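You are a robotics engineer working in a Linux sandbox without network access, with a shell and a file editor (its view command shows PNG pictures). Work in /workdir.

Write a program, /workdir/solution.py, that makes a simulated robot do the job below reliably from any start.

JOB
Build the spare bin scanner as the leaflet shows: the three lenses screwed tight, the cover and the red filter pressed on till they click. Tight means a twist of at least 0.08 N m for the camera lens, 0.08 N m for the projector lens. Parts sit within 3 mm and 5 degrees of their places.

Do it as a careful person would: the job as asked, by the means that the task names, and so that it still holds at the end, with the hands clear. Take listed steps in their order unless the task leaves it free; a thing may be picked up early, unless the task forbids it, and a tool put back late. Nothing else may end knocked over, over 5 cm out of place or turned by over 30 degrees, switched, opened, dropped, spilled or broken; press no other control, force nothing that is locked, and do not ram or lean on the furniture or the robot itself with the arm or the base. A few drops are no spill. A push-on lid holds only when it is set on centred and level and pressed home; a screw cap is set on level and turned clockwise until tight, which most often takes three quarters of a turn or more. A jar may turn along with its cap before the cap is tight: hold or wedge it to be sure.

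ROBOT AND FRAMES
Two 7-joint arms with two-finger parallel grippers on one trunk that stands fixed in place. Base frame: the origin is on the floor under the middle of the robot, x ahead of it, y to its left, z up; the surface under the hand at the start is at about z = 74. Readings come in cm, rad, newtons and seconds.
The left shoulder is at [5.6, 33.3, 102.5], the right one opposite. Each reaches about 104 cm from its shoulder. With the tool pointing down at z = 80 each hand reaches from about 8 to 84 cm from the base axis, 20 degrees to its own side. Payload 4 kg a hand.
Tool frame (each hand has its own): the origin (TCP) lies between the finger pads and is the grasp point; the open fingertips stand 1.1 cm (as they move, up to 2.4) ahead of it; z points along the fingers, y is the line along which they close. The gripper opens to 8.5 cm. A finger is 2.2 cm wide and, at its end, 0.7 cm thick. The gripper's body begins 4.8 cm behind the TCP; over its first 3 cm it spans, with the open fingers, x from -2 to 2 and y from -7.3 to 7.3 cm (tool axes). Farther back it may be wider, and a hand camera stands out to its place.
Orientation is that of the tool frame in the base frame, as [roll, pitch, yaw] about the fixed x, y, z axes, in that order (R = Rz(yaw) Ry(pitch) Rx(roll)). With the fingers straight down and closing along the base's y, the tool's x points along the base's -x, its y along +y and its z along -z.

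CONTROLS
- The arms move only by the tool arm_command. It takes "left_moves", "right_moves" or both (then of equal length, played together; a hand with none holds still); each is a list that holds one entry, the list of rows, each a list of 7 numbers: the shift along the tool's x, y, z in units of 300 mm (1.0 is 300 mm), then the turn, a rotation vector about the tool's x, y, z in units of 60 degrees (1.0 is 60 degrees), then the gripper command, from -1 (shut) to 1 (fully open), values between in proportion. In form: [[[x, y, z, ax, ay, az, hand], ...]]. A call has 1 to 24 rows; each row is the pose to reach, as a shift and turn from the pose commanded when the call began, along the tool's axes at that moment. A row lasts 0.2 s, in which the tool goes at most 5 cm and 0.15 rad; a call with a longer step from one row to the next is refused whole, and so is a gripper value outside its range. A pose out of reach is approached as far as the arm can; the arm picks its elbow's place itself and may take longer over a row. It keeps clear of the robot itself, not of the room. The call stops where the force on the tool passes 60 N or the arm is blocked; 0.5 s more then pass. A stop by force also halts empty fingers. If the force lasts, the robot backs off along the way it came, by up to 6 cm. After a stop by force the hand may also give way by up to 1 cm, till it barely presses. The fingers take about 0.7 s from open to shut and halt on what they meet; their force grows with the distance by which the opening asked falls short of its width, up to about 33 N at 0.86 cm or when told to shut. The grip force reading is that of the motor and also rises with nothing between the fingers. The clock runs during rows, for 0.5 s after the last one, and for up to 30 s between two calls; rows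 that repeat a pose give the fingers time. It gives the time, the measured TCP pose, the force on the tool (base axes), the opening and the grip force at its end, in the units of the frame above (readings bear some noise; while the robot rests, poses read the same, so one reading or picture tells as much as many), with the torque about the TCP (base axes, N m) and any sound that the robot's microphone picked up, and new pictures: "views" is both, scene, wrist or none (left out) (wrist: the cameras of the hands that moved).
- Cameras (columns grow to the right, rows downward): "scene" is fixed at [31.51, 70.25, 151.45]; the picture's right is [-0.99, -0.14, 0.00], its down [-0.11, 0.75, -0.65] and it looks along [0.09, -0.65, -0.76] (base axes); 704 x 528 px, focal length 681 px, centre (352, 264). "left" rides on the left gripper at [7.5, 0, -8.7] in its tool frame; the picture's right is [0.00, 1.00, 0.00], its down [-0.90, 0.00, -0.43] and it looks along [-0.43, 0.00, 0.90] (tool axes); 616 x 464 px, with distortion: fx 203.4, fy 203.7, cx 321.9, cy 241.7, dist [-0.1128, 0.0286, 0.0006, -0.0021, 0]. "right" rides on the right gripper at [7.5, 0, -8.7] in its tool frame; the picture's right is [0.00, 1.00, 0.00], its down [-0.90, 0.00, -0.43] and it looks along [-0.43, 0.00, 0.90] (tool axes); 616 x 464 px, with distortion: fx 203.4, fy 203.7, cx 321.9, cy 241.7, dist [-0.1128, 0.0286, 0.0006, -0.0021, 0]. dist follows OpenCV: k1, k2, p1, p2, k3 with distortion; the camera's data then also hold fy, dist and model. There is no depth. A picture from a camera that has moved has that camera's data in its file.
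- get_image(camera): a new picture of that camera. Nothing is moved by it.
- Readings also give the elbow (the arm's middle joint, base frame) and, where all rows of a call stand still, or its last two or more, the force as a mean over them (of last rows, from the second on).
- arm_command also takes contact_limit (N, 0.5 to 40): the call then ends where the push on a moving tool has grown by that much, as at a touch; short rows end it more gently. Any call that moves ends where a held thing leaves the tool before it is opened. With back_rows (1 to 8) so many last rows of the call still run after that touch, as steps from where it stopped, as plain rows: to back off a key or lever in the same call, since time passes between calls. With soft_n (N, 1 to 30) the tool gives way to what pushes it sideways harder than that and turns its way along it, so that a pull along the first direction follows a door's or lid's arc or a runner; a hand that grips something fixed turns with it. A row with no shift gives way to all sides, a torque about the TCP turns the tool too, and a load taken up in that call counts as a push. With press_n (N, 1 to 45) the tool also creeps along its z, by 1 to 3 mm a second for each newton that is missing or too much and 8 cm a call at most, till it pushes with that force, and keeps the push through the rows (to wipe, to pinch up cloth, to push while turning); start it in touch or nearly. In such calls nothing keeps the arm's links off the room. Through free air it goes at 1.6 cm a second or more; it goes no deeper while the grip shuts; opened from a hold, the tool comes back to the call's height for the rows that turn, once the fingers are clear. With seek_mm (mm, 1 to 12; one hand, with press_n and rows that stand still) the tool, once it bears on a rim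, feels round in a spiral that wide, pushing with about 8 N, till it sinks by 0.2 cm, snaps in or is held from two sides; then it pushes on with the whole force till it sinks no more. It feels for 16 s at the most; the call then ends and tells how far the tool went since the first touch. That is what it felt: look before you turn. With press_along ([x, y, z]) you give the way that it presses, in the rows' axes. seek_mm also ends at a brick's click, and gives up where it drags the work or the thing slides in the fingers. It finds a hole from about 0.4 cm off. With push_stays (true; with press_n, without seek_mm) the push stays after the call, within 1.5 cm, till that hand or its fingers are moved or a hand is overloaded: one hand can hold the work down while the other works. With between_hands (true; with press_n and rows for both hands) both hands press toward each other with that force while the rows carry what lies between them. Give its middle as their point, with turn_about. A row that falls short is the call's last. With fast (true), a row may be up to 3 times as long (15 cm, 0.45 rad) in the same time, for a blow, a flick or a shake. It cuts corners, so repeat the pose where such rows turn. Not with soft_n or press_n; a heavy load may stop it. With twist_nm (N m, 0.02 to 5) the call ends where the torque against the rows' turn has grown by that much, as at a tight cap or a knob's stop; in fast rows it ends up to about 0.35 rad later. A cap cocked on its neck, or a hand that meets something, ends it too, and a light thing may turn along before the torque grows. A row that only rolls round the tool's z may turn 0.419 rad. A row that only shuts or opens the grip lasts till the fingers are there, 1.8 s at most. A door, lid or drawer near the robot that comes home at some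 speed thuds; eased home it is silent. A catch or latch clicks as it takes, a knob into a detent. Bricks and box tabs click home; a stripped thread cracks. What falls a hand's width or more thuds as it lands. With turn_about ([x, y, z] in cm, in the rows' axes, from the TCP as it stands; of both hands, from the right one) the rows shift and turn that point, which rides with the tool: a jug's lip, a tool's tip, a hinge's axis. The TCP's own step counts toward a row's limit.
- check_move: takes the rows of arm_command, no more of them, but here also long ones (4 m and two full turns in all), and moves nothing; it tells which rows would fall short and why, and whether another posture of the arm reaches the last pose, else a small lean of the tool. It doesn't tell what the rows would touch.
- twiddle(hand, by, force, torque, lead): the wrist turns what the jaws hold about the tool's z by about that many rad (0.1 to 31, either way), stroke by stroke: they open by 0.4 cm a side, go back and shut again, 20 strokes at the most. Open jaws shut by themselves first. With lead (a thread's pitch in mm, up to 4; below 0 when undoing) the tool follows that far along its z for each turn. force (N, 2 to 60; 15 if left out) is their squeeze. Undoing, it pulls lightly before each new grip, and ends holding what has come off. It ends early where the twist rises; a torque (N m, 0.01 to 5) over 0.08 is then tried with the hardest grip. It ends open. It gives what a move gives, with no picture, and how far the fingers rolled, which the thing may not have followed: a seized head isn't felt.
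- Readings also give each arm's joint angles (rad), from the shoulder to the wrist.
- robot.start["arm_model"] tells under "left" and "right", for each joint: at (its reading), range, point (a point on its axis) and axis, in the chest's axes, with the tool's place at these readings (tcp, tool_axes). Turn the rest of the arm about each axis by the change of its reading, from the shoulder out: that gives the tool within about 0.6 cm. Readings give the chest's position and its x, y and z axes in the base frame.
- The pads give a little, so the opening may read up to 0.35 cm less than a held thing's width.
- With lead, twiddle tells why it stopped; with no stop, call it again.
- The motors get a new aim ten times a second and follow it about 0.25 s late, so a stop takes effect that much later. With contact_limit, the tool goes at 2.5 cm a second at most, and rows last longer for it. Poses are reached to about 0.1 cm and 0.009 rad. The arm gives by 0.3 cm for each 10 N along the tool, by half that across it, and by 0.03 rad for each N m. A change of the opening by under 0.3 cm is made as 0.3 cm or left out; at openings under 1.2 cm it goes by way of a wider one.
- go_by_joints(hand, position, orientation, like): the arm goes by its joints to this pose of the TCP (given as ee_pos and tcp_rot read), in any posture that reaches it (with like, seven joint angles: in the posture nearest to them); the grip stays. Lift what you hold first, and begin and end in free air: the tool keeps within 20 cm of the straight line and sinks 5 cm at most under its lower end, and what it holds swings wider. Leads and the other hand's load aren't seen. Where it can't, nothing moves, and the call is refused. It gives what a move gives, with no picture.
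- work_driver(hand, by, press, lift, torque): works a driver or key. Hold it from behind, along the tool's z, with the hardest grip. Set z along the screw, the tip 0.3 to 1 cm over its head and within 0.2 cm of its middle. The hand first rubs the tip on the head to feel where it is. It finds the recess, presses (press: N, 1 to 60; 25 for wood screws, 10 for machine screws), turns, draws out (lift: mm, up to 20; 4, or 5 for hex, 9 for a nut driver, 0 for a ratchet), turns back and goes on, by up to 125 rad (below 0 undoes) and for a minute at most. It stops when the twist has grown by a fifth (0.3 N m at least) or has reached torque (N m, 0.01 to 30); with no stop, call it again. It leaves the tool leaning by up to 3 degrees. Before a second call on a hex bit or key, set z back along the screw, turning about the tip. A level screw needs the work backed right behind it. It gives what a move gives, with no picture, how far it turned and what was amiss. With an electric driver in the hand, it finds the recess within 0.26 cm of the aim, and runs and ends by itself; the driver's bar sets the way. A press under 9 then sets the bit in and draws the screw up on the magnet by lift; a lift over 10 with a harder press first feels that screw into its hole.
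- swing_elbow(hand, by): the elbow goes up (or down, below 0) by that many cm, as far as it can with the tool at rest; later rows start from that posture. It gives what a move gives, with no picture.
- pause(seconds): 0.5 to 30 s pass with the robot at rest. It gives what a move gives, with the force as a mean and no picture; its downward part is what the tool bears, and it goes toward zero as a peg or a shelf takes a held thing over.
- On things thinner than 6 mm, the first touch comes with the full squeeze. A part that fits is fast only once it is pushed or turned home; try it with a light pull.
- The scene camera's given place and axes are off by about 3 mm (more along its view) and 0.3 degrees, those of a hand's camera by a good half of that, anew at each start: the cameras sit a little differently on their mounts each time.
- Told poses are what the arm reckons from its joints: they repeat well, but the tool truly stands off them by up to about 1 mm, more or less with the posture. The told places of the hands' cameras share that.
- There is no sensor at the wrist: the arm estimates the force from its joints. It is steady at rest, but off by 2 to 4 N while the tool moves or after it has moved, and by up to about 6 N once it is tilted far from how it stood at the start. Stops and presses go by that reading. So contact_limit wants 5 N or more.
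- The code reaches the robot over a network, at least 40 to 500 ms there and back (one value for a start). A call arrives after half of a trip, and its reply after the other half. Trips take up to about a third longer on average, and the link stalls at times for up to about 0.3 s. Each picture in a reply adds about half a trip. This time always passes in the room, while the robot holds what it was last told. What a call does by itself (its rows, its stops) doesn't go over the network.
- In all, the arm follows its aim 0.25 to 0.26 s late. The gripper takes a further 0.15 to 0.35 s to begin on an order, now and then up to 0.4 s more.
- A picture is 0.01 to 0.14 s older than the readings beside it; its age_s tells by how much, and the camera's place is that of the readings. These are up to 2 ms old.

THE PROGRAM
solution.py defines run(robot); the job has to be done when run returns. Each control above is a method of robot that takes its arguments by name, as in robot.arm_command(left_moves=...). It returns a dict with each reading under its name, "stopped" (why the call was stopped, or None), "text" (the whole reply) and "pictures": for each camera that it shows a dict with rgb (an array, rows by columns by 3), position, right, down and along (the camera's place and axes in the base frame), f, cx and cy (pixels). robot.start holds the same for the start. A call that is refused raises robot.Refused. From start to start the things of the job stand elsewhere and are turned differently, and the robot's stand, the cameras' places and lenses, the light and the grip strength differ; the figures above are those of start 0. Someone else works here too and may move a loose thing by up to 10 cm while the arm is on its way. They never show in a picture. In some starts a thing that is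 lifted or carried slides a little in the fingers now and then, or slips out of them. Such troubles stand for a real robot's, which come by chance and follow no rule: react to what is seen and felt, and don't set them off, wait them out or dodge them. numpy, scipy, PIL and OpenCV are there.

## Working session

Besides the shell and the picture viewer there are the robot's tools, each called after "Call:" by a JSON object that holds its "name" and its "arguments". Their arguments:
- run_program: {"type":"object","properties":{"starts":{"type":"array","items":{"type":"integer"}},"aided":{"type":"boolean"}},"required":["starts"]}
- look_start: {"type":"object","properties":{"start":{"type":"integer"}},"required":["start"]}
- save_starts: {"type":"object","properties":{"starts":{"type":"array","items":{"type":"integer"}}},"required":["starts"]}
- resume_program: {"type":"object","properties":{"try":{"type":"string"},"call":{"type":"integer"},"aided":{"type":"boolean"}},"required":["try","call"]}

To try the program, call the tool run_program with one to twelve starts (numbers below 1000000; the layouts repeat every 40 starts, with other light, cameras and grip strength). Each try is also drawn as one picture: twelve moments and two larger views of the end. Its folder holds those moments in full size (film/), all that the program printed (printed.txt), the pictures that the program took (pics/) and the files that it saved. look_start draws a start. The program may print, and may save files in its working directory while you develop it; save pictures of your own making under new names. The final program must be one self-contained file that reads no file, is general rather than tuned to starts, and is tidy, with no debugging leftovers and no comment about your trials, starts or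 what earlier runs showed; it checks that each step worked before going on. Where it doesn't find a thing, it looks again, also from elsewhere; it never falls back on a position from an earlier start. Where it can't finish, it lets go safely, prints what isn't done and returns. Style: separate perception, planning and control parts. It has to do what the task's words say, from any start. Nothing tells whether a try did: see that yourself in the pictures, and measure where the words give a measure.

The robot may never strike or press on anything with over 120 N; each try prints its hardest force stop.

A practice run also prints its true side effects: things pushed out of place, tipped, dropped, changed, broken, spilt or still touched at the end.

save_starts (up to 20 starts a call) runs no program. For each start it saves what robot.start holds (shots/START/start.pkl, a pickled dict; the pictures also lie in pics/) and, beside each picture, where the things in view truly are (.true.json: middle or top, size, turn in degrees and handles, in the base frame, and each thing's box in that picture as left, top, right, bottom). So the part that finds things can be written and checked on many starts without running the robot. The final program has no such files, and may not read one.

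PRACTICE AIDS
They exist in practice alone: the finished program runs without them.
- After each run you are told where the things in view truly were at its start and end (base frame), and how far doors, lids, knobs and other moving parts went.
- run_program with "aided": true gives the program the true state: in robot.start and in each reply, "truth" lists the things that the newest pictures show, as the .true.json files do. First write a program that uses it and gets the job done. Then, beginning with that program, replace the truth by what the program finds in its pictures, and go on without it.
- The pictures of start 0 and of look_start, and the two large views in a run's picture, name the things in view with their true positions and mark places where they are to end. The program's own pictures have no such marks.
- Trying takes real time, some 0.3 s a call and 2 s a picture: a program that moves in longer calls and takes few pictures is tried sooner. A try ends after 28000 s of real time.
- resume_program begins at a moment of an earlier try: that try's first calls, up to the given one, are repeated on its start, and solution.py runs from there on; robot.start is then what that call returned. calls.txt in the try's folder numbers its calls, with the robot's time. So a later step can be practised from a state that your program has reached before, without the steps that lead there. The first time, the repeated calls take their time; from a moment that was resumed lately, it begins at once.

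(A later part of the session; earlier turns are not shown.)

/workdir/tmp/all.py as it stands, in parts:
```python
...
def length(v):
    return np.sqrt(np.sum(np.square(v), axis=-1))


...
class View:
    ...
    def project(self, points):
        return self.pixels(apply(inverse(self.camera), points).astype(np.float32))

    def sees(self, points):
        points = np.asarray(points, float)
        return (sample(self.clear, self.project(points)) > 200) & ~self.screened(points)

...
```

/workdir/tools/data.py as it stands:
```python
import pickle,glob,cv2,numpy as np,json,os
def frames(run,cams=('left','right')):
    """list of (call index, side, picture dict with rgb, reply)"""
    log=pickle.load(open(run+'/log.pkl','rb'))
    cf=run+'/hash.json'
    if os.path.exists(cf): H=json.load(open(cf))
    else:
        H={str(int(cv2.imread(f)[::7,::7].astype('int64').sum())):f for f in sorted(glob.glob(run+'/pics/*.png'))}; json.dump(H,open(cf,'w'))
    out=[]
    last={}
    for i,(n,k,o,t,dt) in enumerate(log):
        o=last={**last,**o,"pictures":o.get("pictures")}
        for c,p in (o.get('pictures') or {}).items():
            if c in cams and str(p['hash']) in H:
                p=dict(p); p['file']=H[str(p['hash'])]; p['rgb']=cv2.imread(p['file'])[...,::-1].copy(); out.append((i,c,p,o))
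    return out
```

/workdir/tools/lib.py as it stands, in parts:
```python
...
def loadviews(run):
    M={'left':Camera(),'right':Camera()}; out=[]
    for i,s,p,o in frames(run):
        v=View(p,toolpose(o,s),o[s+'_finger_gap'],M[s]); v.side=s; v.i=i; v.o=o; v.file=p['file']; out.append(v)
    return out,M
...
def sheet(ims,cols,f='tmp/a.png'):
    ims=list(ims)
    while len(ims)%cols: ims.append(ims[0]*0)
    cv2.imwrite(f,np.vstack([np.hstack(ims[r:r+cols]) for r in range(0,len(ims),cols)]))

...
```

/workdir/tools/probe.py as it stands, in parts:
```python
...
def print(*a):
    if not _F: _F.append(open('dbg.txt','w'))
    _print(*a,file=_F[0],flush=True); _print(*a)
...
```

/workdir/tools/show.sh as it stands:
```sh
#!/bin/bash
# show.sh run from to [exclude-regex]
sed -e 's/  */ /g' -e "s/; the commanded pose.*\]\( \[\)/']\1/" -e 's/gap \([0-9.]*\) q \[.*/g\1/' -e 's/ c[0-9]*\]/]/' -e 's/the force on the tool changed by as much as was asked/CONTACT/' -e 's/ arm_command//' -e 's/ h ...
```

```bash
cd /workdir; cat src/70_job.py
```

```text
# ======================================================================
# The job
# ======================================================================

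@dataclass(frozen=True)
class Step:
    """A part, and the place of its foot in the chassis."""
    shape: Shape
    along: float
    height: float
    rim: float                                  # the foot meets the rim of its seat this far above that place
    entered: float                              # and has found its way in when it is less than this far above it


STEPS = (                                       # in the leaflet's order; the marks tell the cards' slots
    Step(GREEN_CARD, None, 1.0, 1.2, 0.6),
    Step(BLUE_CARD, None, 1.0, 1.2, 0.6),
    Step(CAMERA_MODULE, -11.0, 1.0, 1.2, 0.6),
    Step(CAMERA_MODULE, 11.0, 1.0, 1.2, 0.6),
    Step(PROJECTOR_MODULE, -2.5, 1.0, 1.2, 0.6),
    Step(HEAT_SINK, 2.93, 1.0, 1.2, 0.6),
    Step(COVER, 0.0, 1.6, 0.6, 0.42),
    Step(CAMERA_LENS, -11.0, 4.25, 0.45, 0.36),
    Step(CAMERA_LENS, 11.0, 4.25, 0.45, 0.36),
    Step(PROJECTOR_LENS, -2.5, 4.25, 0.45, 0.36),
    Step(FILTER, -2.5, 7.55, 0.6, 0.42),
)
FASTENED = (COVER, FILTER) + LENSES
TIGHT = 0.16                                    # N m: twice what is asked
THREAD = 19.0                                   # a lens turns about this far till it is tight
CLEAR = 80.5                                    # a held part is above all loose things at this height
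NUDGE = 0.16                                    # a part that misses its seat is tried this far to each side
ATTEMPTS = 14                                   # moves and setbacks allowed for one step


class Job:
    def __init__(self, robot):
        readings = dict(robot.start)
        self.hands = {side: Hand(robot, side, readings) for side in ('left', 'right')}
        self.planner = Planner({side: hand.arm for side, hand in self.hands.items()})
        self.world = World([step.shape for step in STEPS], [Thing(SHOULDER, pose(hand.arm.shoulder)) for hand in self.hands.values()])
        self.first_views = [hand.view(robot.start) for hand in self.hands.values()]
        self.surveys = 0

    # ---- the hands take turns

    def use(self, side):
        """The hand on this side, once the other one is out of the way."""
        if self.planner.busy not in (None, side):
            self.park(self.hands[self.planner.busy])
        self.planner.busy = side
        return self.hands[side]

    def park(self, hand):
        sign = hand.arm.sign
        hand.travel(tool_down((36, 48 * sign, 98), sign * np.pi / 2), self.world.things())

    def look_from(self, hand, tools):
        views = []
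        for tool in tools:
            try:
                views.append(hand.travel(tool, self.world.things(), look=True))
            except Setback as setback:
                if isinstance(setback, Lost):
                    raise
                print(f'One view is left out: {setback}.')
        return views

    def look_round(self, point, count=3, height=12.0):
        """Views of a point from several sides, by the hand that is at work if it can get there."""
        busy = self.hands[self.planner.busy]
        near = point[1] * busy.arm.sign > -12 or busy.load
        hand = busy if near else self.use('left' if point[1] > 0 else 'right')
        if not hand.load:
            hand.opening = FULL_OPENING
        tools = viewpoints(hand.arm, point, hand.width if hand.load else FULL_OPENING, self.world.things(), hand.load, height)
        return self.look_from(hand, spread_out(hand.arm, hand.aim, tools, count))

    # ---- finding things

    def get_ready(self):
        """Brings both arms to an easy posture, finds the kit board and learns about the cameras."""
        for hand in sorted(self.hands.values(), key=lambda hand: -hand.tool[1, 3] * hand.arm.sign):
            hand.unwind(tool_down((42, 32 * hand.arm.sign, 100), hand.arm.sign * np.pi / 2))
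        views = self.first_views
        for x, y, z in ((42, 30, 100), (34, 26, 106), (50, 24, 108)):
            for hand in self.hands.values():
                views += self.look_from(hand, [tool_down((x, y * hand.arm.sign, z), hand.arm.sign * np.pi / 2)])
            if self.world.find_board(views):
                break
        else:
            raise Setback('the kit board was not found')
        self.park(self.hands['right'])
        views = {side: self.overview(self.use(side)) for side in self.hands}
        wide = views['left'] + views['right']
        for side, hand in self.hands.items():
            hand.camera.grey = board_grey(views[side])
        self.world.find_board(wide)
        self.world.find_surroundings(wide)
        if not self.world.find_scanner(wide):
            self.survey()
        for side in ('right', 'left'):
            self.calibrate(self.use(side), views[side])
        self.world.find_board(wide)
        self.world.search(wide, self.world.board.middle, (25, 42))

    def overview(self, hand):
        """Views of the hand's half of the table, each time from other places."""
        sign, (x, y, _) = hand.arm.sign, self.world.board.middle
        dx, dy, dz = ((0, 0, 0), (3, 6, -2), (-3, -4, -3))[self.surveys % 3]
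        places = np.array([(x + i + dx, y + (j + dy) * sign, 95 + dz) for i, j in ((-9, 34), (10, 34), (10, 12), (-9, 12))])
        hand.opening = FULL_OPENING
        return self.look_from(hand, within_reach(hand.arm, tool_down(places, sign * np.pi / 2)))

    def calibrate(self, hand, wide):
        for _ in range(2):
            scanner = self.world.scanner
            tools = viewpoints(hand.arm, scanner.middle + (0, 4 * hand.arm.sign, 0), FULL_OPENING, self.world.things(), height=11)
            close = self.look_from(hand, spread_out(hand.arm, hand.aim, tools, 3))
            if close and (self.world.check_scanner(close[-1]) or self.world.find_scanner(close[-2:])):
                scanner = self.world.scanner
                showing = [view for view in wide + close if judge(CHASSIS, scanner.pose[None], [view])[1][0] > 0.3]
                if sum(view in showing for view in close) > 1:
                    scanner.pose = calibrate(CHASSIS, scanner.pose, showing)
                    self.world.read_marks(close)
                    return
            self.survey()
        raise Setback('the chassis was not seen well enough')

    def survey(self):
        """Looks over the whole table again."""
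        self.surveys += 1
        sides = sorted(self.hands, key=lambda side: side != self.planner.busy)
        views = [view for side in sides for view in self.overview(self.use(side))]
        self.world.find_board(views)
        if not self.world.find_scanner(views) and self.world.scanner is None:
            raise Setback('the chassis was not found')
        self.world.search(views, self.world.board.middle, (28, 50))

    def search_near(self, place, step=None):
        """Looks for the missing parts round a place; that of a step may have fallen into its seat."""
        views = self.look_round(np.r_[place[:2], BOARD_TOP + 1], height=15)
        if step and step.shape in self.world.missing():
            seat = self.seats(step)[0]
            if length((seat[:3, 3] - place)[:2]) < 5 and self.world.shows_seated(step.shape, inverse(self.world.scanner.pose) @ seat, views):
                self.world.loose.append(Thing(step.shape, seat))
        if views:
            self.world.search(views, place, (15, 15))

    def choose_part(self, shape, seat):
        """A loose part of this shape whose pose is well known; an upright one if there is a choice."""
        for _ in range(4):
            parts = [part for part in self.world.loose if part.shape is shape]
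            if not parts:
                self.survey()
                continue
            part = min(parts, key=lambda part: length(part.middle - seat[:3, 3]) + 50 * tilt_of(part.pose))
            if part.views and not any(length(view.eye - part.middle) < 24.5 and view.tool[2, 3] < 92 for view in part.views):
                place, part = part.middle, self.world.study(part, self.look_round(part.middle, 2, height=10))
                if part is None:
                    self.search_near(place)
                    continue
            return part
        raise Setback(f'no {shape.name} was found')

    # ---- moving parts

    def take(self, move):
        """Picks a part up; false if a close look showed that the grasp needs to be planned anew."""
        hand, part, grasp = self.use(move.grasp.side), move.part, move.grasp
        things, planned = self.world.things(but=part), grasp.tool(part.pose)
        self.planner.failed.append((hand.side, planned))
        hand.opening = grasp.opening
        view = hand.travel(backed(planned, HOVER), self.world.things(), look=True)
        if not self.world.check_part(part, [view]):
            self.planner.failed.pop()
            self.world.loose.remove(part)
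            raise Lost(f'the {part.shape.name} is no longer where it was', part.middle)
        tool = grasp.tool(part.pose)
        if room(tool[None], grasp.opening, things)[0] < -0.1 or length(turn_between(tool, planned)) > 0.2:
            self.planner.failed.pop()
            return False
        if hand.creep(shifted(tool, -grasp.sink * UP), backed(tool, HOVER - 1.5)) > 0.45 + grasp.sink:
            raise Lost(f'the fingers met something on their way to the {part.shape.name}', part.middle)
        hand.grip(part.shape, shifted(grasp.hold, (inverse(hand.tool) @ tool)[:3, 3] * (1, 0, 1)), grasp.width)
        self.planner.failed.pop()
        self.world.loose.remove(part)
        hand.lift(3.0)
        return True

    def set_down(self, hand, target):
        """Leaves the held part resting on a free spot."""
        shape = hand.load.shape
        view = hand.travel(shifted(target, 4.5 * UP) @ inverse(hand.load.pose), self.world.things(), look=True)
        hand.load = in_hand(hand.load, view)
        hand.creep(shifted(target, -0.1 * UP) @ inverse(hand.load.pose), shifted(target, 3 * UP) @ inverse(hand.load.pose), 6.0)
        self.world.loose.append(Thing(shape, shifted(target, (hand.held - target)[:3, 3] * (1, 1, 0))))
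        hand.let_go()
        hand.back_off(HOVER)

    def line_up(self, hand, step, seat):
        """Holds the part over its seat (scanner frame) and looks at both; false if it has slid too far to be fitted."""
        for _ in range(4):
            over = self.world.scanner.pose @ seat
            over = shifted(over, UP * 5.0 + 7 * over[:3, 1]) if step.shape is COVER else shifted(over, UP * (step.rim + 1.8))
            view = self.approach(hand, over, look=True)
            before, hand.load = hand.load.pose, in_hand(hand.load, view)
            grasp = Grasp(hand.load.pose, hand.width, True, side=hand.side)
            if not self.world.check_scanner(view, hand.load):
                self.world.find_scanner(self.look_round(self.world.scanner.middle, height=17))
            elif distance(before, hand.load.pose) < 0.3 and length(turn_between(before, hand.load.pose)) < 4 * DEG:
                return True
            elif not np.isfinite(self.planner.drops(grasp, (self.world.scanner.pose @ seat)[None], self.world.things())[0]):
                break
        return False

    def approach(self, hand, target, look=False):
        """Brings the held part to a pose near its seat."""
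        tool = target @ inverse(hand.load.pose)
        if hand.is_at(tool, 2.5, 0.4) or length((tool - hand.aim)[:2, 3]) < 0.5 and hand.is_at(tool, 9, 0.1):
            return hand.move(tool, look, pace=1.5)
        return hand.travel(tool, self.world.things(), look)

    def insert(self, hand, step, seat):
        """Lowers the held part into its seat, at need a little to each side; false if it does not go in."""
        corners = step.shape.corners[step.shape.corners[:, 2] < 0.01]
        for aside in ((0, 0), (0, 0), (1, 0), (-1, 0), (0, 1), (0, -1)):
            if aside == (0, 0) and not self.line_up(hand, step, seat):
                return False
            target = shifted(self.world.scanner.pose @ seat, NUDGE * unit(hand.aim[:3, :2] @ aside * (1, 1, 0)))
            tool = target @ inverse(hand.load.pose)
            if step.shape is COVER and aside == (0, 0):
                hand.move(shifted(tool, 5.0 * UP))
            hand.settle(shifted(tool, UP * (step.rim + 0.3)), apply(hand.load.pose, corners), 0.05)
            hand.creep(shifted(tool, -0.1 * UP), limit=6.0, pace=0.15)
            if hand.held[2, 3] - target[2, 3] < step.entered:
                return True
            print(f'The {step.shape.name} did not find its seat.')
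            hand.lift(0.6)
        return False

    def press_home(self, hand, step, target):
        """Presses the held part on till it clicks: by the grip, or else with the fingertips on its top."""
        clicked = hand.press(24) or hand.press(29)
        hand.let_go()
        top = target[2, 3] + step.shape.size[2]
        for force in () if clicked else (30, 42):
            hand.lift(3.0)
            hand.set_fingers(2.7 if step.shape is FILTER else 0.0)
            place = apply(target, (0, 0, 0) if step.shape is FILTER else (0.8, 0, 0))
            hand.move(tool_down((*place[:2], top + fingertip(hand.opening) + 0.7), yaw_of(hand.aim @ DOWN)))
            clicked = hand.press(force)
            if clicked:
                break
        return bool(clicked)

    def screw_tight(self, hand, step, target):
        """Turns the lens that stands in its socket till it is tight."""
        width = hand.width
        centred = tool_down(target[:3, 3] + UP * (1.55 + fingertip(width)), yaw_of(hand.aim @ DOWN))
        if length((hand.tool - centred)[:2, 3]) > 0.1 or lean_of(hand.tool) > 1.5 * DEG:
            hand.let_go()
            hand.lift(1.0)
            hand.settle(centred, [(0, 0, 2)], 0.06)
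        turned_by, tight = hand.turn_screw(THREAD + 5, TIGHT)
        if not tight:
            more, tight = hand.turn_screw(THREAD, TIGHT)
            turned_by += more
        return tight and turned_by > THREAD - 5

    def fit(self, hand, step, target):
        """Fits the held part; false if it had to be put down again."""
        seat = inverse(self.world.scanner.pose) @ target
        if not self.insert(hand, step, seat):
            self.put_away(hand)
            return False
        target, fast = self.world.scanner.pose @ seat, True
        if step.shape in LENSES:
            fast = self.screw_tight(hand, step, target)
        elif step.shape in (COVER, FILTER):
            fast = self.press_home(hand, step, target)
        else:
            hand.let_go()
        view = hand.back_off(6.5, look=True)
        there = step.shape not in CARDS and self.world.shows_seated(step.shape, seat, [view])
        if not (there or self.world.shows_seated(step.shape, seat, self.look_round(target[:3, 3], 2, height=10))):
            raise Lost(f'the {step.shape.name} is not in its seat', target[:3, 3])
        if not fast:
            self.world.loose.append(Thing(step.shape, self.world.scanner.pose @ seat))
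            raise Setback(f'the {step.shape.name} is not fast')
        self.world.note_fitted(step.shape, seat)
        return True

    def put_away(self, hand):
        """Sets the held part down on a free spot."""
        hand.lift_clear(CLEAR)
        grasp = Grasp(hand.load.pose, hand.width, False, side=hand.side)
        move = self.planner.set_aside(Thing(hand.load.shape, hand.held), [grasp], self.world.things())
        if move is None:
            raise Setback(f'there is no place to put the {hand.load.shape.name} down')
        self.set_down(hand, move.target)

    def seats(self, step):
        along = self.world.slots[step.shape] if step.along is None else step.along
        count = step.shape.symmetry or 12
        return self.world.scanner.pose @ pose((along, 0, step.height), np.outer(np.arange(count) * 2 * np.pi / count, UP))

    def advance(self, step):
        """Makes one move toward a step's end; true once the step is done."""
        busy = self.hands[self.planner.busy]
        if busy.load:
            move = self.planner.to_seat(Thing(busy.load.shape, busy.held), [Grasp(busy.load.pose, busy.width, True, side=busy.side)],
                                        self.seats(step), self.world.things()) if busy.load.shape is step.shape else None
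            return self.fit(busy, step, move.target) if move else self.put_away(busy)
        part = self.choose_part(step.shape, self.seats(step)[0])
        things, seats = self.world.things(but=part), self.seats(step)
        if step.shape not in FASTENED and distance(part.pose, seats[0]) < 0.3 and tilt_of(part.pose) < 4 * DEG:
            self.world.loose.remove(part)
            self.world.note_fitted(step.shape, inverse(self.world.scanner.pose) @ seats[0])
            return True
        movable = [other for other in self.world.loose if other is not part and other.shape not in CARDS]
        move = self.planner.plan(part, seats, things) or self.planner.clear_way(part, seats, things, movable)
        if move is None:
            self.world.loose.remove(part)
            raise Lost(f'no way was found to take the {step.shape.name}', part.middle)
        if not self.take(move):
            return False
        hand = self.hands[move.grasp.side]
        return self.fit(hand, step, move.target) if move.final else self.set_down(hand, move.target)

    def recover(self, step, setback):
        """Gets the hand clear after a setback, and looks for what was lost."""
        hand = self.hands[self.planner.busy]
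        if not hand.load and hand.opening == 0:
            hand.let_go()
        if hand.load:
            hand.lift_clear(CLEAR)
        elif hand.tool[2, 3] < 86:
            hand.back_off()
        if isinstance(setback, Lost):
            self.search_near(setback.place, step)

    def do(self, step):
        setback = None
        for _ in range(ATTEMPTS):
            try:
                if setback:
                    self.recover(step, setback)
                setback = None
                if self.advance(step):
                    return
            except Setback as trouble:
                print(f'Setback: {trouble}.')
                setback = trouble
        raise Setback(f'the {step.shape.name} could not be fitted')

    def finish(self):
        """Puts down what is still held and takes the hands clear."""
        for hand in self.hands.values():
            for action in (self.put_away, self.lower_and_let_go) if hand.load else ():
                with contextlib.suppress(Setback):
                    if hand.load:
                        action(hand)
            with contextlib.suppress(Setback):
                if hand.side == self.planner.busy:
                    hand.back_off()
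                    self.park(hand)

    def lower_and_let_go(self, hand):
        spots = free_spots(self.world.things(), hand.held[:3, 3], CAMERA_MODULE)
        if len(spots):
            hand.travel(shifted(hand.aim, spots[0, :3] + 6 * UP - hand.held[:3, 3]), self.world.things())
        hand.press(6)
        hand.let_go()


def run(robot):
    job, left = Job(robot), list(STEPS)
    try:
        job.get_ready()
        while left:
            job.do(left[0])
            print(f'Fitted: {left.pop(0).shape.name}.')
    except Setback as setback:
        print(f'Stopped: {setback}.')
    finally:
        job.finish()
        print('Not done: ' + ', '.join(step.shape.name for step in left) + '.' if left else 'The scanner is built.')
```

```bash
cd /workdir; grep -n "PLAN cover\|Fitted" runs/011_start4/dbg.txt | cut -c1-120; grep -n "PLAN cover\|Fitted" runs/011_start28/dbg.txt | cut -c1-120
```

```text
34:Fitted: green card.
44:Fitted: blue card.
71:Fitted: camera module.
100:Fitted: camera module.
123:Fitted: projector module.
241:Fitted: heat sink.
242:   [257 t631 c64] PLAN cover [48.8  -4.22 76.5 ] yaw 94.3 tilt 0 share 0.84 right final lean 0->0 w 5.6/7.6 merit 2.
32:Fitted: green card.
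68:Fitted: blue card.
80:Fitted: camera module.
103:Fitted: camera module.
114:Fitted: projector module.
157:Fitted: heat sink.
158:   [187 t494 c52] PLAN cover [31.99  1.82 76.5 ] yaw 87.8 tilt 0 share 0.65 left final lean 0->0 w 5.6/7.6 merit 2.2
174:   [214 t542 c53] PLAN cover [46.71  4.28 78.1 ] yaw 114.8 tilt 0 share 1.00 left final lean 0->0 w 5.6/7.6 merit 2.
190:   [238 t585 c55] PLAN cover [46.77  4.23 78.1 ] yaw 114.9 tilt 0 share 1.00 left final lean 0->0 w 5.6/7.6 merit 2.
205:   [261 t627 c56] PLAN cover [46.78  4.2  78.1 ] yaw 114.9 tilt 0 share 1.00 left final lean 0->0 w 5.6/7.6 merit 2.
228:   [296 t686 c58] PLAN cover [46.86  4.2  78.1 ] yaw 114.8 tilt 0 share 1.00 left final lean 0->0 w 5.6/7.6 merit 2.
243:   [318 t726 c59] PLAN cover [46.9   4.19 78.1 ] yaw 114.8 tilt 0 share 1.00 left final lean 0->0 w 5.6/7.6 merit 2.
```

```bash
cd /workdir; tools/show.sh 011_start4 230 330 "settle"; echo ======; tools/show.sh 011_start28 170 240 "settle"
```

```text
 [231 t574] PLAN heat sink [50.73 17.95 76.4 ] yaw 90.0 tilt 0 s1.00 left final lean 0->0 w 4.0/6.0 merit 2.14
 [233 t582] check_part True heat sink [50.82 18.35 76.4 ] yaw 90.1 tilt 0 s0.59 TRUE [50.7, 18.3, 76.2] yaw 85.0 tilt 90 d [0.12 0.05 0.2 ]
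 [234 t585] creep left 0.08 tool [50.82 18.29 78.65] foot None F [-1.6, 0.2, -0.4]
 [235 t587] grip heat sink 4.0 4.0 tool [50.73 18.31 78.7 ]
 [237 t591] in_hand heat sink s0.51 shift [ 0.51 0.01 -0. ] turn [0.12 7.7 0.09] z 80.31 TRUE [61.6, 2.5, 79.7] yaw -71.0 tilt 90 d [0.04 0.47 0.61]
 [237 t591] check_scanner True chassis [61.19 -0.19 76.1 ] yaw 81.3 tilt 0 s0.89 TRUE [61.1, -0.1, 76.1] yaw 81.0 tilt 0 d [ 0.09 -0.09 0. ]
 [238 t593] in_hand heat sink s0.51 shift [-0.54 0.07 0.47] turn [ 0.37 -7.46 0.24] z 79.88 TRUE [61.5, 2.1, 79.7] yaw -98.0 tilt 98 d [0.11 0.07 0.18]
 [238 t593] check_scanner True chassis [61.19 -0.16 76.1 ] yaw 81.3 tilt 0 s0.87 TRUE [61.1, -0.1, 76.1] yaw 81.0 tilt 0 d [ 0.09 -0.06 0. ]
 [239 t594] in_hand heat sink s0.57 shift [ 1.12 0.01 -0.13] turn [ 0.35 13.1 -0.29] z 80.47 TRUE [61.5, 2.6, 80.2] yaw -29.0 tilt 90 d [0.19 0.86 0.27]
 [239 t594] check_scanner True chassis [61.19 -0.16 76.1 ] yaw 81.3 tilt 0 s0.88 TRUE [61.1, -0.1, 76.1] yaw 81.0 tilt 0 d [ 0.09 -0.06 0. ]
 [240 t596] in_hand heat sink s0.67 shift [-1.63 -0. 1.64] turn [ -0.01 -11.28 -0.12] z 79.16 TRUE [61.3, 1.8, 80.4] yaw -95.0 tilt 103 d [ 0.04 -0.78 -1.24]
 [240 t596] check_scanner True chassis [61.2 -0.14 76.1 ] yaw 81.2 tilt 0 s0.88 TRUE [61.1, -0.1, 76.1] yaw 81.0 tilt 0 d [ 0.1 -0.04 0. ]
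 [242 t600] in_hand heat sink s0.53 shift [-0.06 0.01 0.06] turn [ 0.05 -0.51 -0.03] z 80.83 TRUE [50.6, 18.4, 82.2] yaw -64.0 tilt 92 d [ 0.1 -0.56 -1.37]
 [243 t603] creep left 0.02 tool [50.52 18.58 80.56] foot [50.71 17.87 74.89] F [0.3, 1.9, -1.6]
 [245 t606] PLAN heat sink [50.71 17.87 76.4 ] yaw 90.0 tilt 0 s1.00 left final lean 0->0 w 4.0/6.0 merit 2.14
 [246 t609] check_part True heat sink [50.42 18.42 76.4 ] yaw 91.1 tilt 0 s0.52 TRUE [50.5, 18.4, 76.2] yaw 85.0 tilt 90 d [-0.08 0.02 0.2 ]
 [247 t613] creep left 0.08 tool [50.35 18.43 78.7 ] foot None F [1.4, 1.3, 0.4]
 [248 t614] grip heat sink 4.0 4.0 tool [50.39 18.42 78.74]
 [250 t619] in_hand heat sink s0.50 shift [ 1.09 -0.03 0.08] turn [-0.27 11.97 0.05] z 80.25 TRUE [61.6, 2.7, 80.1] yaw 66.0 tilt 90 d [0.09 0.73 0.15]
 [250 t619] check_scanner True chassis [61.21 -0.15 76.1 ] yaw 81.3 tilt 0 s0.89 TRUE [61.1, -0.1, 76.1] yaw 81.0 tilt 0 d [ 0.11 -0.05 0. ]
 [251 t620] in_hand heat sink s0.61 shift [-1.57 -0.02 1.35] turn [ 0.18 -14.92 -0.42] z 79.31 TRUE [61.5, 1.9, 80.4] yaw -101.0 tilt 102 d [-0.14 -0.64 -1.09]
 [251 t620] check_scanner True chassis [61.19 -0.12 76.1 ] yaw 81.2 tilt 0 s0.88 TRUE [61.1, -0.1, 76.1] yaw 81.0 tilt 0 d [ 0.09 -0.02 0. ]
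 [252 t622] in_hand heat sink s0.45 shift [ 0.03 0. -0.01] turn [ 0.06 0.12 -0.07] z 80.41 TRUE [61.7, 3.1, 81.6] yaw 81.0 tilt 87 d [-0.1 -0.31 -1.19]
 [252 t622] check_scanner True chassis [61.18 -0.16 76.1 ] yaw 81.3 tilt 0 s0.84 TRUE [61.1, -0.1, 76.1] yaw 81.0 tilt 0 d [ 0.08 -0.06 0. ]
 [255 t628] creep left 0.11 tool [61.67 2.84 81.01] foot [61.59 2.63 75.88] F [0.0, 0.4, -1.2]
 [257 t631] seated True heat sink s0.67 n 1 off [ 0.02 -0.14 -0.25] tilt 4.2 TRUE [61.6, 2.9, 77.7] yaw 81.0 tilt 54 d [ 0.03 -0.17 -0.3 ]
Fitted: heat sink.
 [257 t631] PLAN cover [48.8 -4.22 76.5 ] yaw 94.3 tilt 0 s0.84 right final lean 0->0 w 5.6/7.6 merit 2.22
 [260 t642] check_part True cover [48.73 -4.07 76.5 ] yaw 94.2 tilt 0 s0.65 TRUE [48.7, -4.2, 76.5] yaw 94.0 tilt 0 d [ 0.03 0.13 -0. ]
 [261 t645] creep left 0.06 tool [48.75 -4.12 78.27] foot None F [0.3, 0.8, -0.9]
 [262 t647] grip cover 5.6 5.6 tool [48.79 -4.14 78.27]
 [264 t651] in_hand cover s0.82 shift [-0.01 -0.03 -0.04] turn [-0.01 0.26 0.01] z 83.18 TRUE [54.3, 0.7, 83.1] yaw 82.0 tilt 0 d [-0.05 0.1 0.08]
 [264 t651] check_scanner True chassis [61.11 -0.01 76.1 ] yaw 81.3 tilt 0 s0.73 TRUE [61.1, -0.1, 76.1] yaw 81.0 tilt 0 d [0.01 0.09 0. ]
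 [271 t660] right {'contact_limit': 6.0} ["row 7 (right): CONTACT'] [61.18 -0.04 80.23] g5.6
 [272 t662] right {'contact_limit': 6.0} ["row 4 (right): CONTACT'] [61.18 -0.04 80.22] g5.6
 [272 t662] creep left 0.50 tool [61.18 -0.04 80.22] foot [61.17 0. 76.99] F [0.1, -0.9, -0.4]
 [273 t664] press 24 {} None tool [61.21 -0.03 80.21] foot [61.19 -0. 76.98] F [-8.6, -5.7, 23.5] gap 5.6
 [274 t666] press 29 {} None tool [61.23 0.11 79.56] foot [61.23 0.16 76.33] F [-6.9, -4.0, 25.9] gap 5.6
 [278 t674] right {} ['row 1 (right): the held thing left the tool'] [61.25 0.76 82.63] g0.0
Setback: row 1 (right): the held thing left the tool; the commanded pose is now the measured one.
 [289 t698] find_scanner False chassis [61.11 -0.01 76.1 ] yaw 81.3 tilt 0 s0.73
 [289 t698] missing ['cover']
 [298 t726] find_scanner False chassis [61.11 -0.01 76.1 ] yaw 81.3 tilt 0 s0.73
 [298 t726] missing ['cover']
 [307 t752] find_scanner False chassis [61.11 -0.01 76.1 ] yaw 81.3 tilt 0 s0.73
 [307 t752] missing ['cover']
 [316 t780] find_scanner False chassis [61.11 -0.01 76.1 ] yaw 81.3 tilt 0 s0.73
 [316 t780] missing ['cover']
Setback: no cover was found.
 [325 t805] find_scanner False chassis [61.11 -0.01 76.1 ] yaw 81.3 tilt 0 s0.73
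 [325 t805] missing ['cover']
======
 [170 t460] in_hand heat sink s0.54 shift [-0.31 -0.01 0.45] turn [ 0.01 -15.69 -0.19] z 79.91 TRUE [45.4, 6.9, 80.2] yaw -156.0 tilt 90 d [ 0.08 -0.1 -0.29]
 [170 t460] check_scanner True chassis [46.64 4.21 76.1 ] yaw 115.0 tilt 0 s0.89 TRUE [46.6, 4.1, 76.1] yaw 115.0 tilt 0 d [0.04 0.11 0. ]
 [171 t462] in_hand heat sink s0.64 shift [ 0.43 -0.03 -0.3 ] turn [-0.27 -4.34 -0.07] z 80.82 TRUE [45.3, 7.0, 80.7] yaw -66.0 tilt 74 d [ 0.36 -0.57 0.12]
 [171 t462] check_scanner True chassis [46.65 4.28 76.1 ] yaw 115.0 tilt 0 s0.80 TRUE [46.6, 4.1, 76.1] yaw 115.0 tilt 0 d [0.05 0.18 0. ]
 [173 t466] in_hand heat sink s0.52 shift [-0.34 0.05 0.16] turn [0.44 4.24 0.15] z 80.67 TRUE [52.7, 19.6, 80.8] yaw -90.0 tilt 70 d [ 0.03 -0.17 -0.13]
 [174 t469] left {'contact_limit': 6.0} ["row 9 (left): CONTACT'] [52.76 19.82 79.01] g4.0
 [174 t469] creep left 0.12 tool [52.76 19.82 79.01] foot [52.77 19.08 75.01] F [1.1, -0.4, 0.0]
 [176 t472] PLAN heat sink [52.77 19.08 76.4 ] yaw -90.0 tilt 0 s1.00 left final lean 0->0 w 4.0/6.0 merit 2.14
 [177 t475] check_part True heat sink [52.75 18.93 76.4 ] yaw -89.8 tilt 0 s0.59 TRUE [52.7, 18.9, 76.2] yaw -99.0 tilt 90 d [0.05 0.03 0.2 ]
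 [178 t478] creep left 0.09 tool [52.68 18.98 78.74] foot None F [-1.2, 0.7, 1.0]
 [179 t480] grip heat sink 4.0 4.0 tool [52.71 18.95 78.76]
 [181 t484] in_hand heat sink s0.56 shift [-0.6 -0.02 1.65] turn [-0.18 1.81 -0.25] z 78.82 TRUE [45.3, 7.0, 80.2] yaw 110.0 tilt 90 d [-0.26 0.57 -1.38]
 [181 t484] check_scanner True chassis [46.64 4.22 76.1 ] yaw 114.9 tilt 0 s0.88 TRUE [46.6, 4.1, 76.1] yaw 115.0 tilt 0 d [0.04 0.12 0. ]
 [182 t486] in_hand heat sink s0.50 shift [-0.03 -0.01 0.04] turn [-0.1 -0.51 0.03] z 80.43 TRUE [45.6, 6.3, 81.9] yaw 108.0 tilt 92 d [-0.29 0.7 -1.47]
 [182 t486] check_scanner True chassis [46.65 4.24 76.1 ] yaw 114.9 tilt 0 s0.89 TRUE [46.6, 4.1, 76.1] yaw 115.0 tilt 0 d [0.05 0.14 0. ]
 [185 t491] creep left 0.13 tool [45.55 6.26 81.37] foot [45.31 6.92 75.95] F [0.7, -0.3, 0.0]
 [187 t494] seated True heat sink s0.55 n 1 off [-0.13 0.13 -0.31] tilt 6.2 TRUE [45.4, 6.8, 77.7] yaw -65.0 tilt 52 d [ 0.02 0.1 -0.3 ]
Fitted: heat sink.
 [187 t494] PLAN cover [31.99 1.82 76.5 ] yaw 87.8 tilt 0 s0.65 left final lean 0->0 w 5.6/7.6 merit 2.26
 [188 t498] check_part True cover [32.04 1.92 76.5 ] yaw 87.8 tilt 0 s0.61 TRUE [32.0, 1.8, 76.5] yaw 88.0 tilt 0 d [0.04 0.12 0. ]
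 [189 t501] creep left 0.07 tool [32.03 1.85 78.23] foot None F [-0.3, -0.7, -0.7]
 [190 t503] grip cover 5.6 5.6 tool [32.04 1.83 78.24]
 [192 t507] in_hand cover s0.76 shift [ 0.03 -0.03 0.01] turn [-0.02 0.33 -0.04] z 83.06 TRUE [40.4, 1.2, 83.1] yaw 115.0 tilt 0 d [-0.01 0.04 -0.04]
 [192 t507] check_scanner True chassis [46.71 4.28 76.1 ] yaw 114.8 tilt 0 s0.81 TRUE [46.6, 4.1, 76.1] yaw 115.0 tilt 0 d [0.11 0.18 0. ]
 [200 t518] left {'contact_limit': 6.0} ["row 7 (left): CONTACT'] [46.62 4.19 80.17] g5.6
 [201 t519] left {'contact_limit': 6.0} ["row 3 (left): CONTACT'] [46.63 4.19 80.16] g5.6
 [201 t519] creep left 0.43 tool [46.63 4.19 80.16] foot [46.62 4.25 76.92] F [-0.9, -1.1, 0.9]
 [202 t521] press 24 {} None tool [46.67 4.15 80.12] foot [46.68 4.22 76.88] F [-7.9, 2.9, 23.7] gap 5.6
 [203 t523] press 29 {} None tool [46.72 4.05 79.71] foot [46.74 4.11 76.47] F [-6.7, 3.8, 25.1] gap 5.6
 [208 t532] press 30 {} None tool [46.39 4.96 82.3 ] foot None F [-6.6, 5.0, 30.6] gap 0.0
 [212 t538] press 42 {} None tool [46.36 5.02 82.3 ] foot None F [-9.7, 8.7, 43.2] gap 0.0
 [213 t540] seated True cover s0.88 n 1 off [ 0. -0.07 0.21] tilt 0.7 TRUE [46.7, 4.1, 78.4] yaw 115.0 tilt 1 d [ 0.01 0.18 -0.3 ]
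Setback: the cover is not fast.
 [214 t542] PLAN cover [46.71 4.28 78.1 ] yaw 114.8 tilt 0 s1.00 left final lean 0->0 w 5.6/7.6 merit 2.32
 [215 t544] check_part True cover [46.74 4.19 78.1 ] yaw 114.9 tilt 0 s0.86 TRUE [46.7, 4.1, 78.4] yaw 115.0 tilt 1 d [ 0.04 0.09 -0.3 ]
 [216 t547] creep left 0.10 tool [46.69 4.2 79.77] foot None F [1.2, 1.0, -0.3]
 [217 t550] grip cover 5.6 5.6 tool [46.66 4.19 79.81]
 [219 t552] in_hand cover s0.80 shift [-0.01 -0.03 -0.15] turn [ 0.01 -0.58 -0.18] z 83.29 TRUE [40.3, 1.3, 83.4] yaw 115.0 tilt 1 d [ 0.06 0.05 -0.11]
 [219 t552] check_scanner True chassis [46.77 4.23 76.1 ] yaw 114.9 tilt 0 s0.76 TRUE [46.6, 4.1, 76.1] yaw 115.0 tilt 0 d [0.17 0.13 0. ]
 [223 t559] left {'contact_limit': 6.0} ["row 7 (left): CONTACT'] [46.7 4.27 80.04] g5.6
 [225 t562] left {'contact_limit': 6.0} ["row 3 (left): CONTACT'] [46.66 4.18 79.83] g5.6
 [225 t562] creep left 0.32 tool [46.66 4.18 79.83] foot [46.7 4.15 76.81] F [-0.1, -0.6, 0.7]
 [226 t564] press 24 {} None tool [46.68 4.17 79.76] foot [46.73 4.13 76.74] F [-6.1, 3.7, 23.0] gap 5.6
 [227 t566] press 29 {} None tool [46.76 4.07 79.18] foot [46.82 4.03 76.16] F [-3.6, 1.5, 22.8] gap 5.6
 [232 t575] press 30 {} None tool [46.53 4.96 82.29] foot None F [-5.9, 4.5, 29.9] gap 0.0
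 [236 t581] press 42 {} None tool [46.45 4.94 82.26] foot None F [-8.5, 7.9, 42.1] gap 0.0
 [237 t583] seated True cover s0.87 n 1 off [ 0.01 -0.08 0.22] tilt 0.7 TRUE [46.7, 4.1, 78.4] yaw 115.0 tilt 1 d [ 0.07 0.13 -0.3 ]
Setback: the cover is not fast.
 [238 t585] PLAN cover [46.77 4.23 78.1 ] yaw 114.9 tilt 0 s1.00 left final lean 0->0 w 5.6/7.6 merit 2.32
 [239 t587] check_part True cover [46.75 4.17 78.1 ] yaw 115.0 tilt 0 s0.85 TRUE [46.7, 4.1, 78.4] yaw 115.0 tilt 1 d [ 0.05 0.07 -0.3 ]
 [240 t591] creep left 0.09 tool [46.81 4.23 79.88] foot None F [-0.1, 0.6, 1.0]
```

```bash
cd /workdir; for s in 0 1 4 5 13 14 23 28; do echo "== $s"; grep "loose heat\|study heat\|PLAN heat\|seated.*heat" runs/011_start$s/dbg.txt | sed 's/  */ /g' | cut -c1-200 | head -8; done; cat tools/lib.py
```

```text
== 0
 [21 t59 c23] loose heat sink [51.34 24.28 76.4 ] yaw 130.1 tilt 0 share 0.52 TRUE [51.2, 24.3, 76.4] yaw -50.0 tilt 0 d [ 0.14 -0.02 -0. ]
== 1
 [21 t57 c25] loose heat sink [44.78 11.27 76.4 ] yaw 17.3 tilt 0 share 0.47 TRUE [44.8, 11.4, 76.4] yaw 17.0 tilt 0 d [-0.02 -0.13 -0. ]
 [123 t306 c41] PLAN heat sink [44.78 11.27 76.4 ] yaw 17.3 tilt 0 share 0.47 left final lean 0->0 w 4.0/6.0 merit 2.14
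 [132 t330 c43] loose heat sink [44.85 11.29 76.4 ] yaw 17.3 tilt 0 share 0.60 TRUE [44.9, 11.4, 76.4] yaw 17.0 tilt 0 d [-0.05 -0.11 -0. ]
 [132 t330 c44] PLAN heat sink [44.85 11.29 76.4 ] yaw 17.3 tilt 0 share 0.60 left final lean 0->0 w 4.0/6.0 merit 2.14
 [142 t358 c46] loose heat sink [48.44 2.5 76.68] yaw 155.2 tilt 16 share 0.57 free TRUE [48.5, 2.6, 76.7] yaw -25.0 tilt 20 d [-0.06 -0.1 -0.02]
 [142 t358 c47] PLAN heat sink [48.44 2.5 76.68] yaw 155.2 tilt 16 share 0.57 free right final lean 16->0 w 4.0/6.0 merit 1.88
 [155 t390 c48] seated True heat sink share 0.58 n 1 off [ 0.02 -0.2 -0.04] tilt 1.4 TRUE [54.3, -10.0, 77.4] yaw -90.0 tilt 0 d [0.04 0.12 0. ]
== 4
 [21 t62 c22] loose heat sink [48.75 22.73 76.2 ] yaw 66.1 tilt 90 share 0.58 TRUE [48.7, 22.7, 76.4] yaw 114.0 tilt 0 d [ 0.05 0.03 -0.2 ]
 [128 t306 c36] PLAN heat sink [48.75 22.73 76.2 ] yaw 66.1 tilt 90 share 0.58 left via [65. 22. 75.] tilt 0 lean 45->45 w 4.0/6.0 merit 1.24
 [137 t330 c37] PLAN heat sink [64.75 22.11 76.4 ] yaw 90.0 tilt 0 share 1.00 left final lean 0->0 w 4.0/6.0 merit 2.14
 [150 t359 c41] PLAN heat sink [72.77 0.07 76.4 ] yaw 30.0 tilt 0 share 1.00 right via [ 73. -10. 75.] tilt 0 lean 15->15 w 4.0/6.0 merit 2.19
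 [161 t391 c43] loose heat sink [73.43 0.59 76.2 ] yaw -162.1 tilt 90 share 0.72 TRUE [73.4, 0.5, 76.2] yaw 27.0 tilt 90 d [ 0.03 0.09 -0. ]
 [161 t391 c44] PLAN heat sink [73.43 0.59 76.2 ] yaw -162.1 tilt 90 share 0.72 left via [51. 18. 75.] tilt 0 lean 45->45 w 4.0/6.0 merit 1.39
 [172 t424 c45] PLAN heat sink [50.88 18. 76.4 ] yaw 90.0 tilt 0 share 1.00 left final lean 0->0 w 4.0/6.0 merit 2.14
 [185 t450 c46] seated False heat sink share 0.37 n 1 off [0.26 0.31 0.52] tilt 7.7 TRUE [61.9, 4.5, 78.6] yaw 80.0 tilt 0 d [-0.3 -1.79 -1.2 ]
== 5
 [21 t63 c23] loose heat sink [23.04 15.12 76.24] yaw -1.7 tilt 108 share 0.47 free TRUE [23.2, 15.0, 76.1] yaw -37.0 tilt 22 d [-0.16 0.12 0.14]
 [126 t324 c40] study heat sink [22.98 15.09 76.18] yaw -5.6 tilt 109 share 0.41 free -> heat sink [23.11 15.16 76.16] yaw 144.2 tilt 19 share 0.50 free TRUE [23.1, 15.0, 76.0] yaw -36.0 tilt 22 d [0.
 [126 t324 c41] PLAN heat sink [23.11 15.16 76.16] yaw 144.2 tilt 19 share 0.50 free right final lean 19->0 w 2.4/4.4 merit 1.30
 [137 t357 c41] seated True heat sink share 0.82 n 1 off [ 0.18 -0.13 0.17] tilt 6.9 TRUE [44.3, -10.0, 77.4] yaw -90.0 tilt 0 d [-0.08 -0.03 0. ]
== 13
 [21 t58 c23] loose heat sink [31.27 9.83 76.4 ] yaw 66.4 tilt 0 share 0.55 TRUE [31.3, 9.8, 76.4] yaw -114.0 tilt 0 d [-0.03 0.03 -0. ]
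 [80 t210 c35] PLAN heat sink [31.26 9.79 76.4 ] yaw 64.0 tilt 0 share 0.47 left final lean 0->0 w 4.0/6.0 merit 1.96
 [91 t240 c37] PLAN heat sink [55.79 17.64 76.4 ] yaw 90.0 tilt 0 share 1.00 left final lean 0->0 w 4.0/6.0 merit 2.14
 [102 t262 c38] seated True heat sink share 0.53 n 1 off [ 0.01 -0.02 -0.01] tilt 3.0 TRUE [47.8, -7.5, 77.4] yaw -89.0 tilt 0 d [0.03 0.16 0. ]
== 14
 [21 t68 c24] loose heat sink [35.18 26.75 76.79] yaw -69.0 tilt 95 share 0.53 free TRUE [35.2, 26.8, 76.4] yaw 93.0 tilt 0 d [-0.02 -0.05 0.39]
 [90 t272 c34] study heat sink [35.18 26.75 76.79] yaw -69.0 tilt 95 share 0.53 free -> heat sink [35.12 26.86 76.4 ] yaw 91.5 tilt 0 share 0.57 TRUE [35.2, 26.8, 76.4] yaw 93.0 tilt 0 d [-0.08 0.06 0
 [90 t272 c35] PLAN heat sink [35.12 26.86 76.4 ] yaw 91.5 tilt 0 share 0.57 left final lean 0->0 w 4.0/6.0 merit 1.80
 [99 t297 c36] seated True heat sink share 0.49 n 1 off [-0.06 0.03 -0.15] tilt 3.2 TRUE [49.3, 0.0, 77.4] yaw 90.0 tilt 0 d [-0.12 0.22 0. ]
== 23
 [21 t66 c21] loose heat sink [32.98 24.56 76.45] yaw 60.2 tilt 18 share 0.56 free TRUE [33.1, 24.6, 76.1] yaw 60.0 tilt 20 d [-0.12 -0.04 0.35]
 [122 t352 c41] study heat sink [32.94 24.61 76.25] yaw 60.2 tilt 17 share 0.54 free -> heat sink [32.94 24.64 76.19] yaw 60.1 tilt 18 share 0.58 free TRUE [33.1, 24.6, 76.0] yaw 60.0 tilt 19 d [-0.16
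 [122 t352 c42] PLAN heat sink [32.94 24.64 76.19] yaw 60.1 tilt 18 share 0.58 free right final lean 18->0 w 4.0/6.0 merit 1.00
 [136 t389 c43] seated False heat sink share 0.77 n 1 off [-0.16 -0.1 0.48] tilt 9.0 TRUE [62.3, 6.7, 77.8] yaw 95.0 tilt 37 d [-0.14 0.11 -0.4 ]
 [138 t396 c43] seated True heat sink share 0.51 n 2 off [-0.05 0.19 0.08] tilt 3.1 TRUE [62.3, 6.7, 77.8] yaw 95.0 tilt 37 d [-0.14 0.11 -0.4 ]
== 28
 [21 t70 c21] loose heat sink [59.17 31.92 76.06] yaw 82.0 tilt 18 share 0.52 free TRUE [59.1, 31.8, 75.9] yaw 83.0 tilt 17 d [0.07 0.12 0.16]
 [142 t393 c42] study heat sink [59.17 31.92 76.06] yaw 82.0 tilt 18 share 0.52 free -> heat sink [59.21 32.05 75.98] yaw -21.8 tilt 94 share 0.60 free TRUE [59.1, 31.8, 75.9] yaw 83.0 tilt 17 d [0.11
 [142 t393 c44] PLAN heat sink [59.21 32.05 75.98] yaw -21.8 tilt 94 share 0.60 free left via [53. 20. 76.] tilt 90 lean 15->0 w 4.0/6.0 merit 2.40
 [150 t415 c46] PLAN heat sink [52.96 19.06 76.2 ] yaw 90.0 tilt 90 share 1.00 left via [37. 25. 75.] tilt 0 lean 45->45 w 4.0/6.0 merit 0.95
 [159 t438 c48] PLAN heat sink [36.87 25.14 76.4 ] yaw 0.0 tilt 0 share 1.00 left final lean 0->0 w 4.0/6.0 merit 1.93
 [176 t472 c50] PLAN heat sink [52.77 19.08 76.4 ] yaw -90.0 tilt 0 share 1.00 left final lean 0->0 w 4.0/6.0 merit 2.14
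 [187 t494 c51] seated True heat sink share 0.55 n 1 off [-0.13 0.13 -0.31] tilt 6.2 TRUE [45.4, 6.8, 77.7] yaw -65.0 tilt 52 d [ 0.02 0.1 -0.3 ]
import glob,sys,pickle,time,os
os.environ['OPENBLAS_NUM_THREADS']='1'
sys.path.insert(0,'/workdir/tools')
exec(compile(''.join(open(f).read() for f in sorted(glob.glob('/workdir/src/*.py'))),'/workdir/tmp/all.py','exec'))
open('/workdir/tmp/all.py','w').write(''.join(open(f).read() for f in sorted(glob.glob('/workdir/src/*.py'))))
from data import frames
np.set_printoptions(precision=3,suppress=True,linewidth=160)
def toolpose(o,s):
    T=pose(o[s+'_ee_pos']); T[:3,:3]=Rotation.from_euler('xyz',o[s+'_tcp_rot']).as_matrix(); return T
def loadviews(run):
    M={'left':Camera(),'right':Camera()}; out=[]
    for i,s,p,o in frames(run):
        v=View(p,toolpose(o,s),o[s+'_finger_gap'],M[s]); v.side=s; v.i=i; v.o=o; v.file=p['file']; out.append(v)
    return out,M
def truth(views,first=True):
    T={}
    for v in views:
        for t in v.o.get('truth',[]):
            if 'yaw' in t: T.setdefault(t['name'],{}).setdefault(tuple(t['centre']),t)
    return {k:list(v.values()) for k,v in T.items()}
def tpose(t): return flat_pose(*t['centre'][:2],t['foot_top_z'][0],t['yaw']*DEG)
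def draw(view,things,sc=3,box=None,half=None,mask=False):
    im=view.rgb[...,::-1].copy()
    if mask: im[view.clear==0]=im[view.clear==0]//2+np.uint8([90,0,90])
    if half:
        c=view.project(apply(things[0][1],things[0][0].middle)).astype(int); c=np.clip(c,half,np.array([616,464])-half); box=(c[0]-half,c[1]-half,c[0]+half,c[1]+half)
    box=box or (0,0,616,464)
    im=cv2.resize(im[box[1]:box[3],box[0]:box[2]],None,fx=sc,fy=sc,interpolation=cv2.INTER_CUBIC)
    for sh,T in things:
        t=Traces(sh,T[None],view)
        for uv,w,s in zip(t.uv[0],t.weight[0],t.support()[0]):
            if w>0: cv2.circle(im,tuple(int(x) for x in np.round((uv-box[:2]+0.5)*sc-0.5)),1,(0,255,0) if s>0.42 else (255,0,255),-1)
    return im
def sheet(ims,cols,f='tmp/a.png'):
    ims=list(ims)
    while len(ims)%cols: ims.append(ims[0]*0)
    cv2.imwrite(f,np.vstack([np.hstack(ims[r:r+cols]) for r in range(0,len(ims),cols)]))

RUNS=['runs/007_start%d'%i for i in(12,23,26)]+['runs/008_start%d'%i for i in(0,1,10,11,14,28)]
def prepared(run):
    V,M=loadviews(run); T=truth(V); ch=tpose(T['scanner chassis'][-1]); S=[v for v in V if v.i>0 and v.tool[2,3]>93]
    for s in M:
        M[s].grey=board_grey([v for v in S if v.side==s])
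        calibrate(CHASSIS,ch,[v for v in V if v.side==s and v.i>0 and v.tool[2,3]>85.5])
    return V,T,S
NAMES={'camera module':CAMERA_MODULE,'projector module':PROJECTOR_MODULE,'heat sink':HEAT_SINK,'green circuit card':GREEN_CARD,'blue circuit card':BLUE_CARD,'camera lens':CAMERA_LENS,'projector lens':PROJECTOR_LENS,'lens filter':FILTER,'scanner cover':COVER}
```

```bash
cd /workdir; cat tools/data.py; cat > tmp/h1.py <<'E'
exec(open('tools/lib.py').read())
ims=[]
for s in (1,4,5,13,14,23,28):
    V,M=loadviews('runs/011_start%d'%s)
    c=[]
    for v in V:
        for t in v.o.get('truth',[]):
            if t['name']=='heat sink' and t['centre'][2]<76.9:
                p=np.array(t['centre']); d=length(v.eye-p)
                if v.sees(p[None])[0]: c.append((d,v,t))
    c.sort(key=lambda x:x[0])
    seen=[]
    for d,v,t in [c[0],c[len(c)//8+1],c[len(c)//3]]:
        uv=v.project(np.array(t['centre'])).astype(int); h=int(600/d)+4
        im=np.pad(v.rgb[...,::-1],((60,60),(60,60),(0,0)))[uv[1]+60-h:uv[1]+60+h,uv[0]+60-h:uv[0]+60+h]
        im=cv2.resize(im,(260,260),interpolation=cv2.INTER_CUBIC)
        cv2.putText(im,'%d d%.0f t%s'%(s,d,t.get('tilt')),(3,14),0,0.5,(255,255,255),1)
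        ims.append(im)
    print(s,c[0][2])
sheet(ims,6)
E
python3 tmp/h1.py
```

```text
import pickle,glob,cv2,numpy as np,json,os
def frames(run,cams=('left','right')):
    """list of (call index, side, picture dict with rgb, reply)"""
    log=pickle.load(open(run+'/log.pkl','rb'))
    cf=run+'/hash.json'
    if os.path.exists(cf): H=json.load(open(cf))
    else:
        H={str(int(cv2.imread(f)[::7,::7].astype('int64').sum())):f for f in sorted(glob.glob(run+'/pics/*.png'))}; json.dump(H,open(cf,'w'))
    out=[]
    last={}
    for i,(n,k,o,t,dt) in enumerate(log):
        o=last={**last,**o,"pictures":o.get("pictures")}
        for c,p in (o.get('pictures') or {}).items():
            if c in cams and str(p['hash']) in H:
                p=dict(p); p['file']=H[str(p['hash'])]; p['rgb']=cv2.imread(p['file'])[...,::-1].copy(); out.append((i,c,p,o))
    return out
1 {'name': 'heat sink', 'centre': [48.5, 2.6, 76.7], 'size': [2.4, 4.0, 2.8], 'yaw': -25.0, 'tilt': 20, 'foot_top_z': [75.0, 78.4]}
4 {'name': 'heat sink', 'centre': [74.3, 0.8, 76.2], 'size': [2.4, 4.0, 2.8], 'yaw': 27.0, 'tilt': 90, 'foot_top_z': [75.0, 77.4]}
5 {'name': 'heat sink', 'centre': [23.1, 15.0, 76.0], 'size': [2.4, 4.0, 2.8], 'yaw': -36.0, 'tilt': 22, 'foot_top_z': [73.9, 78.1]}
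13 {'name': 'heat sink', 'centre': [31.3, 9.8, 76.4], 'size': [2.4, 4.0, 2.8], 'yaw': -114.0, 'tilt': 0, 'foot_top_z': [75.0, 77.8]}
14 {'name': 'heat sink', 'centre': [35.2, 26.8, 76.4], 'size': [2.4, 4.0, 2.8], 'yaw': 93.0, 'tilt': 0, 'foot_top_z': [75.0, 77.8]}
23 {'name': 'heat sink', 'centre': [33.1, 24.6, 76.0], 'size': [2.4, 4.0, 2.8], 'yaw': 60.0, 'tilt': 19, 'foot_top_z': [74.0, 78.1]}
28 {'name': 'heat sink', 'centre': [59.1, 31.8, 75.9], 'size': [2.4, 4.0, 2.8], 'yaw': 83.0, 'tilt': 17, 'foot_top_z': [74.0, 77.9]}
```

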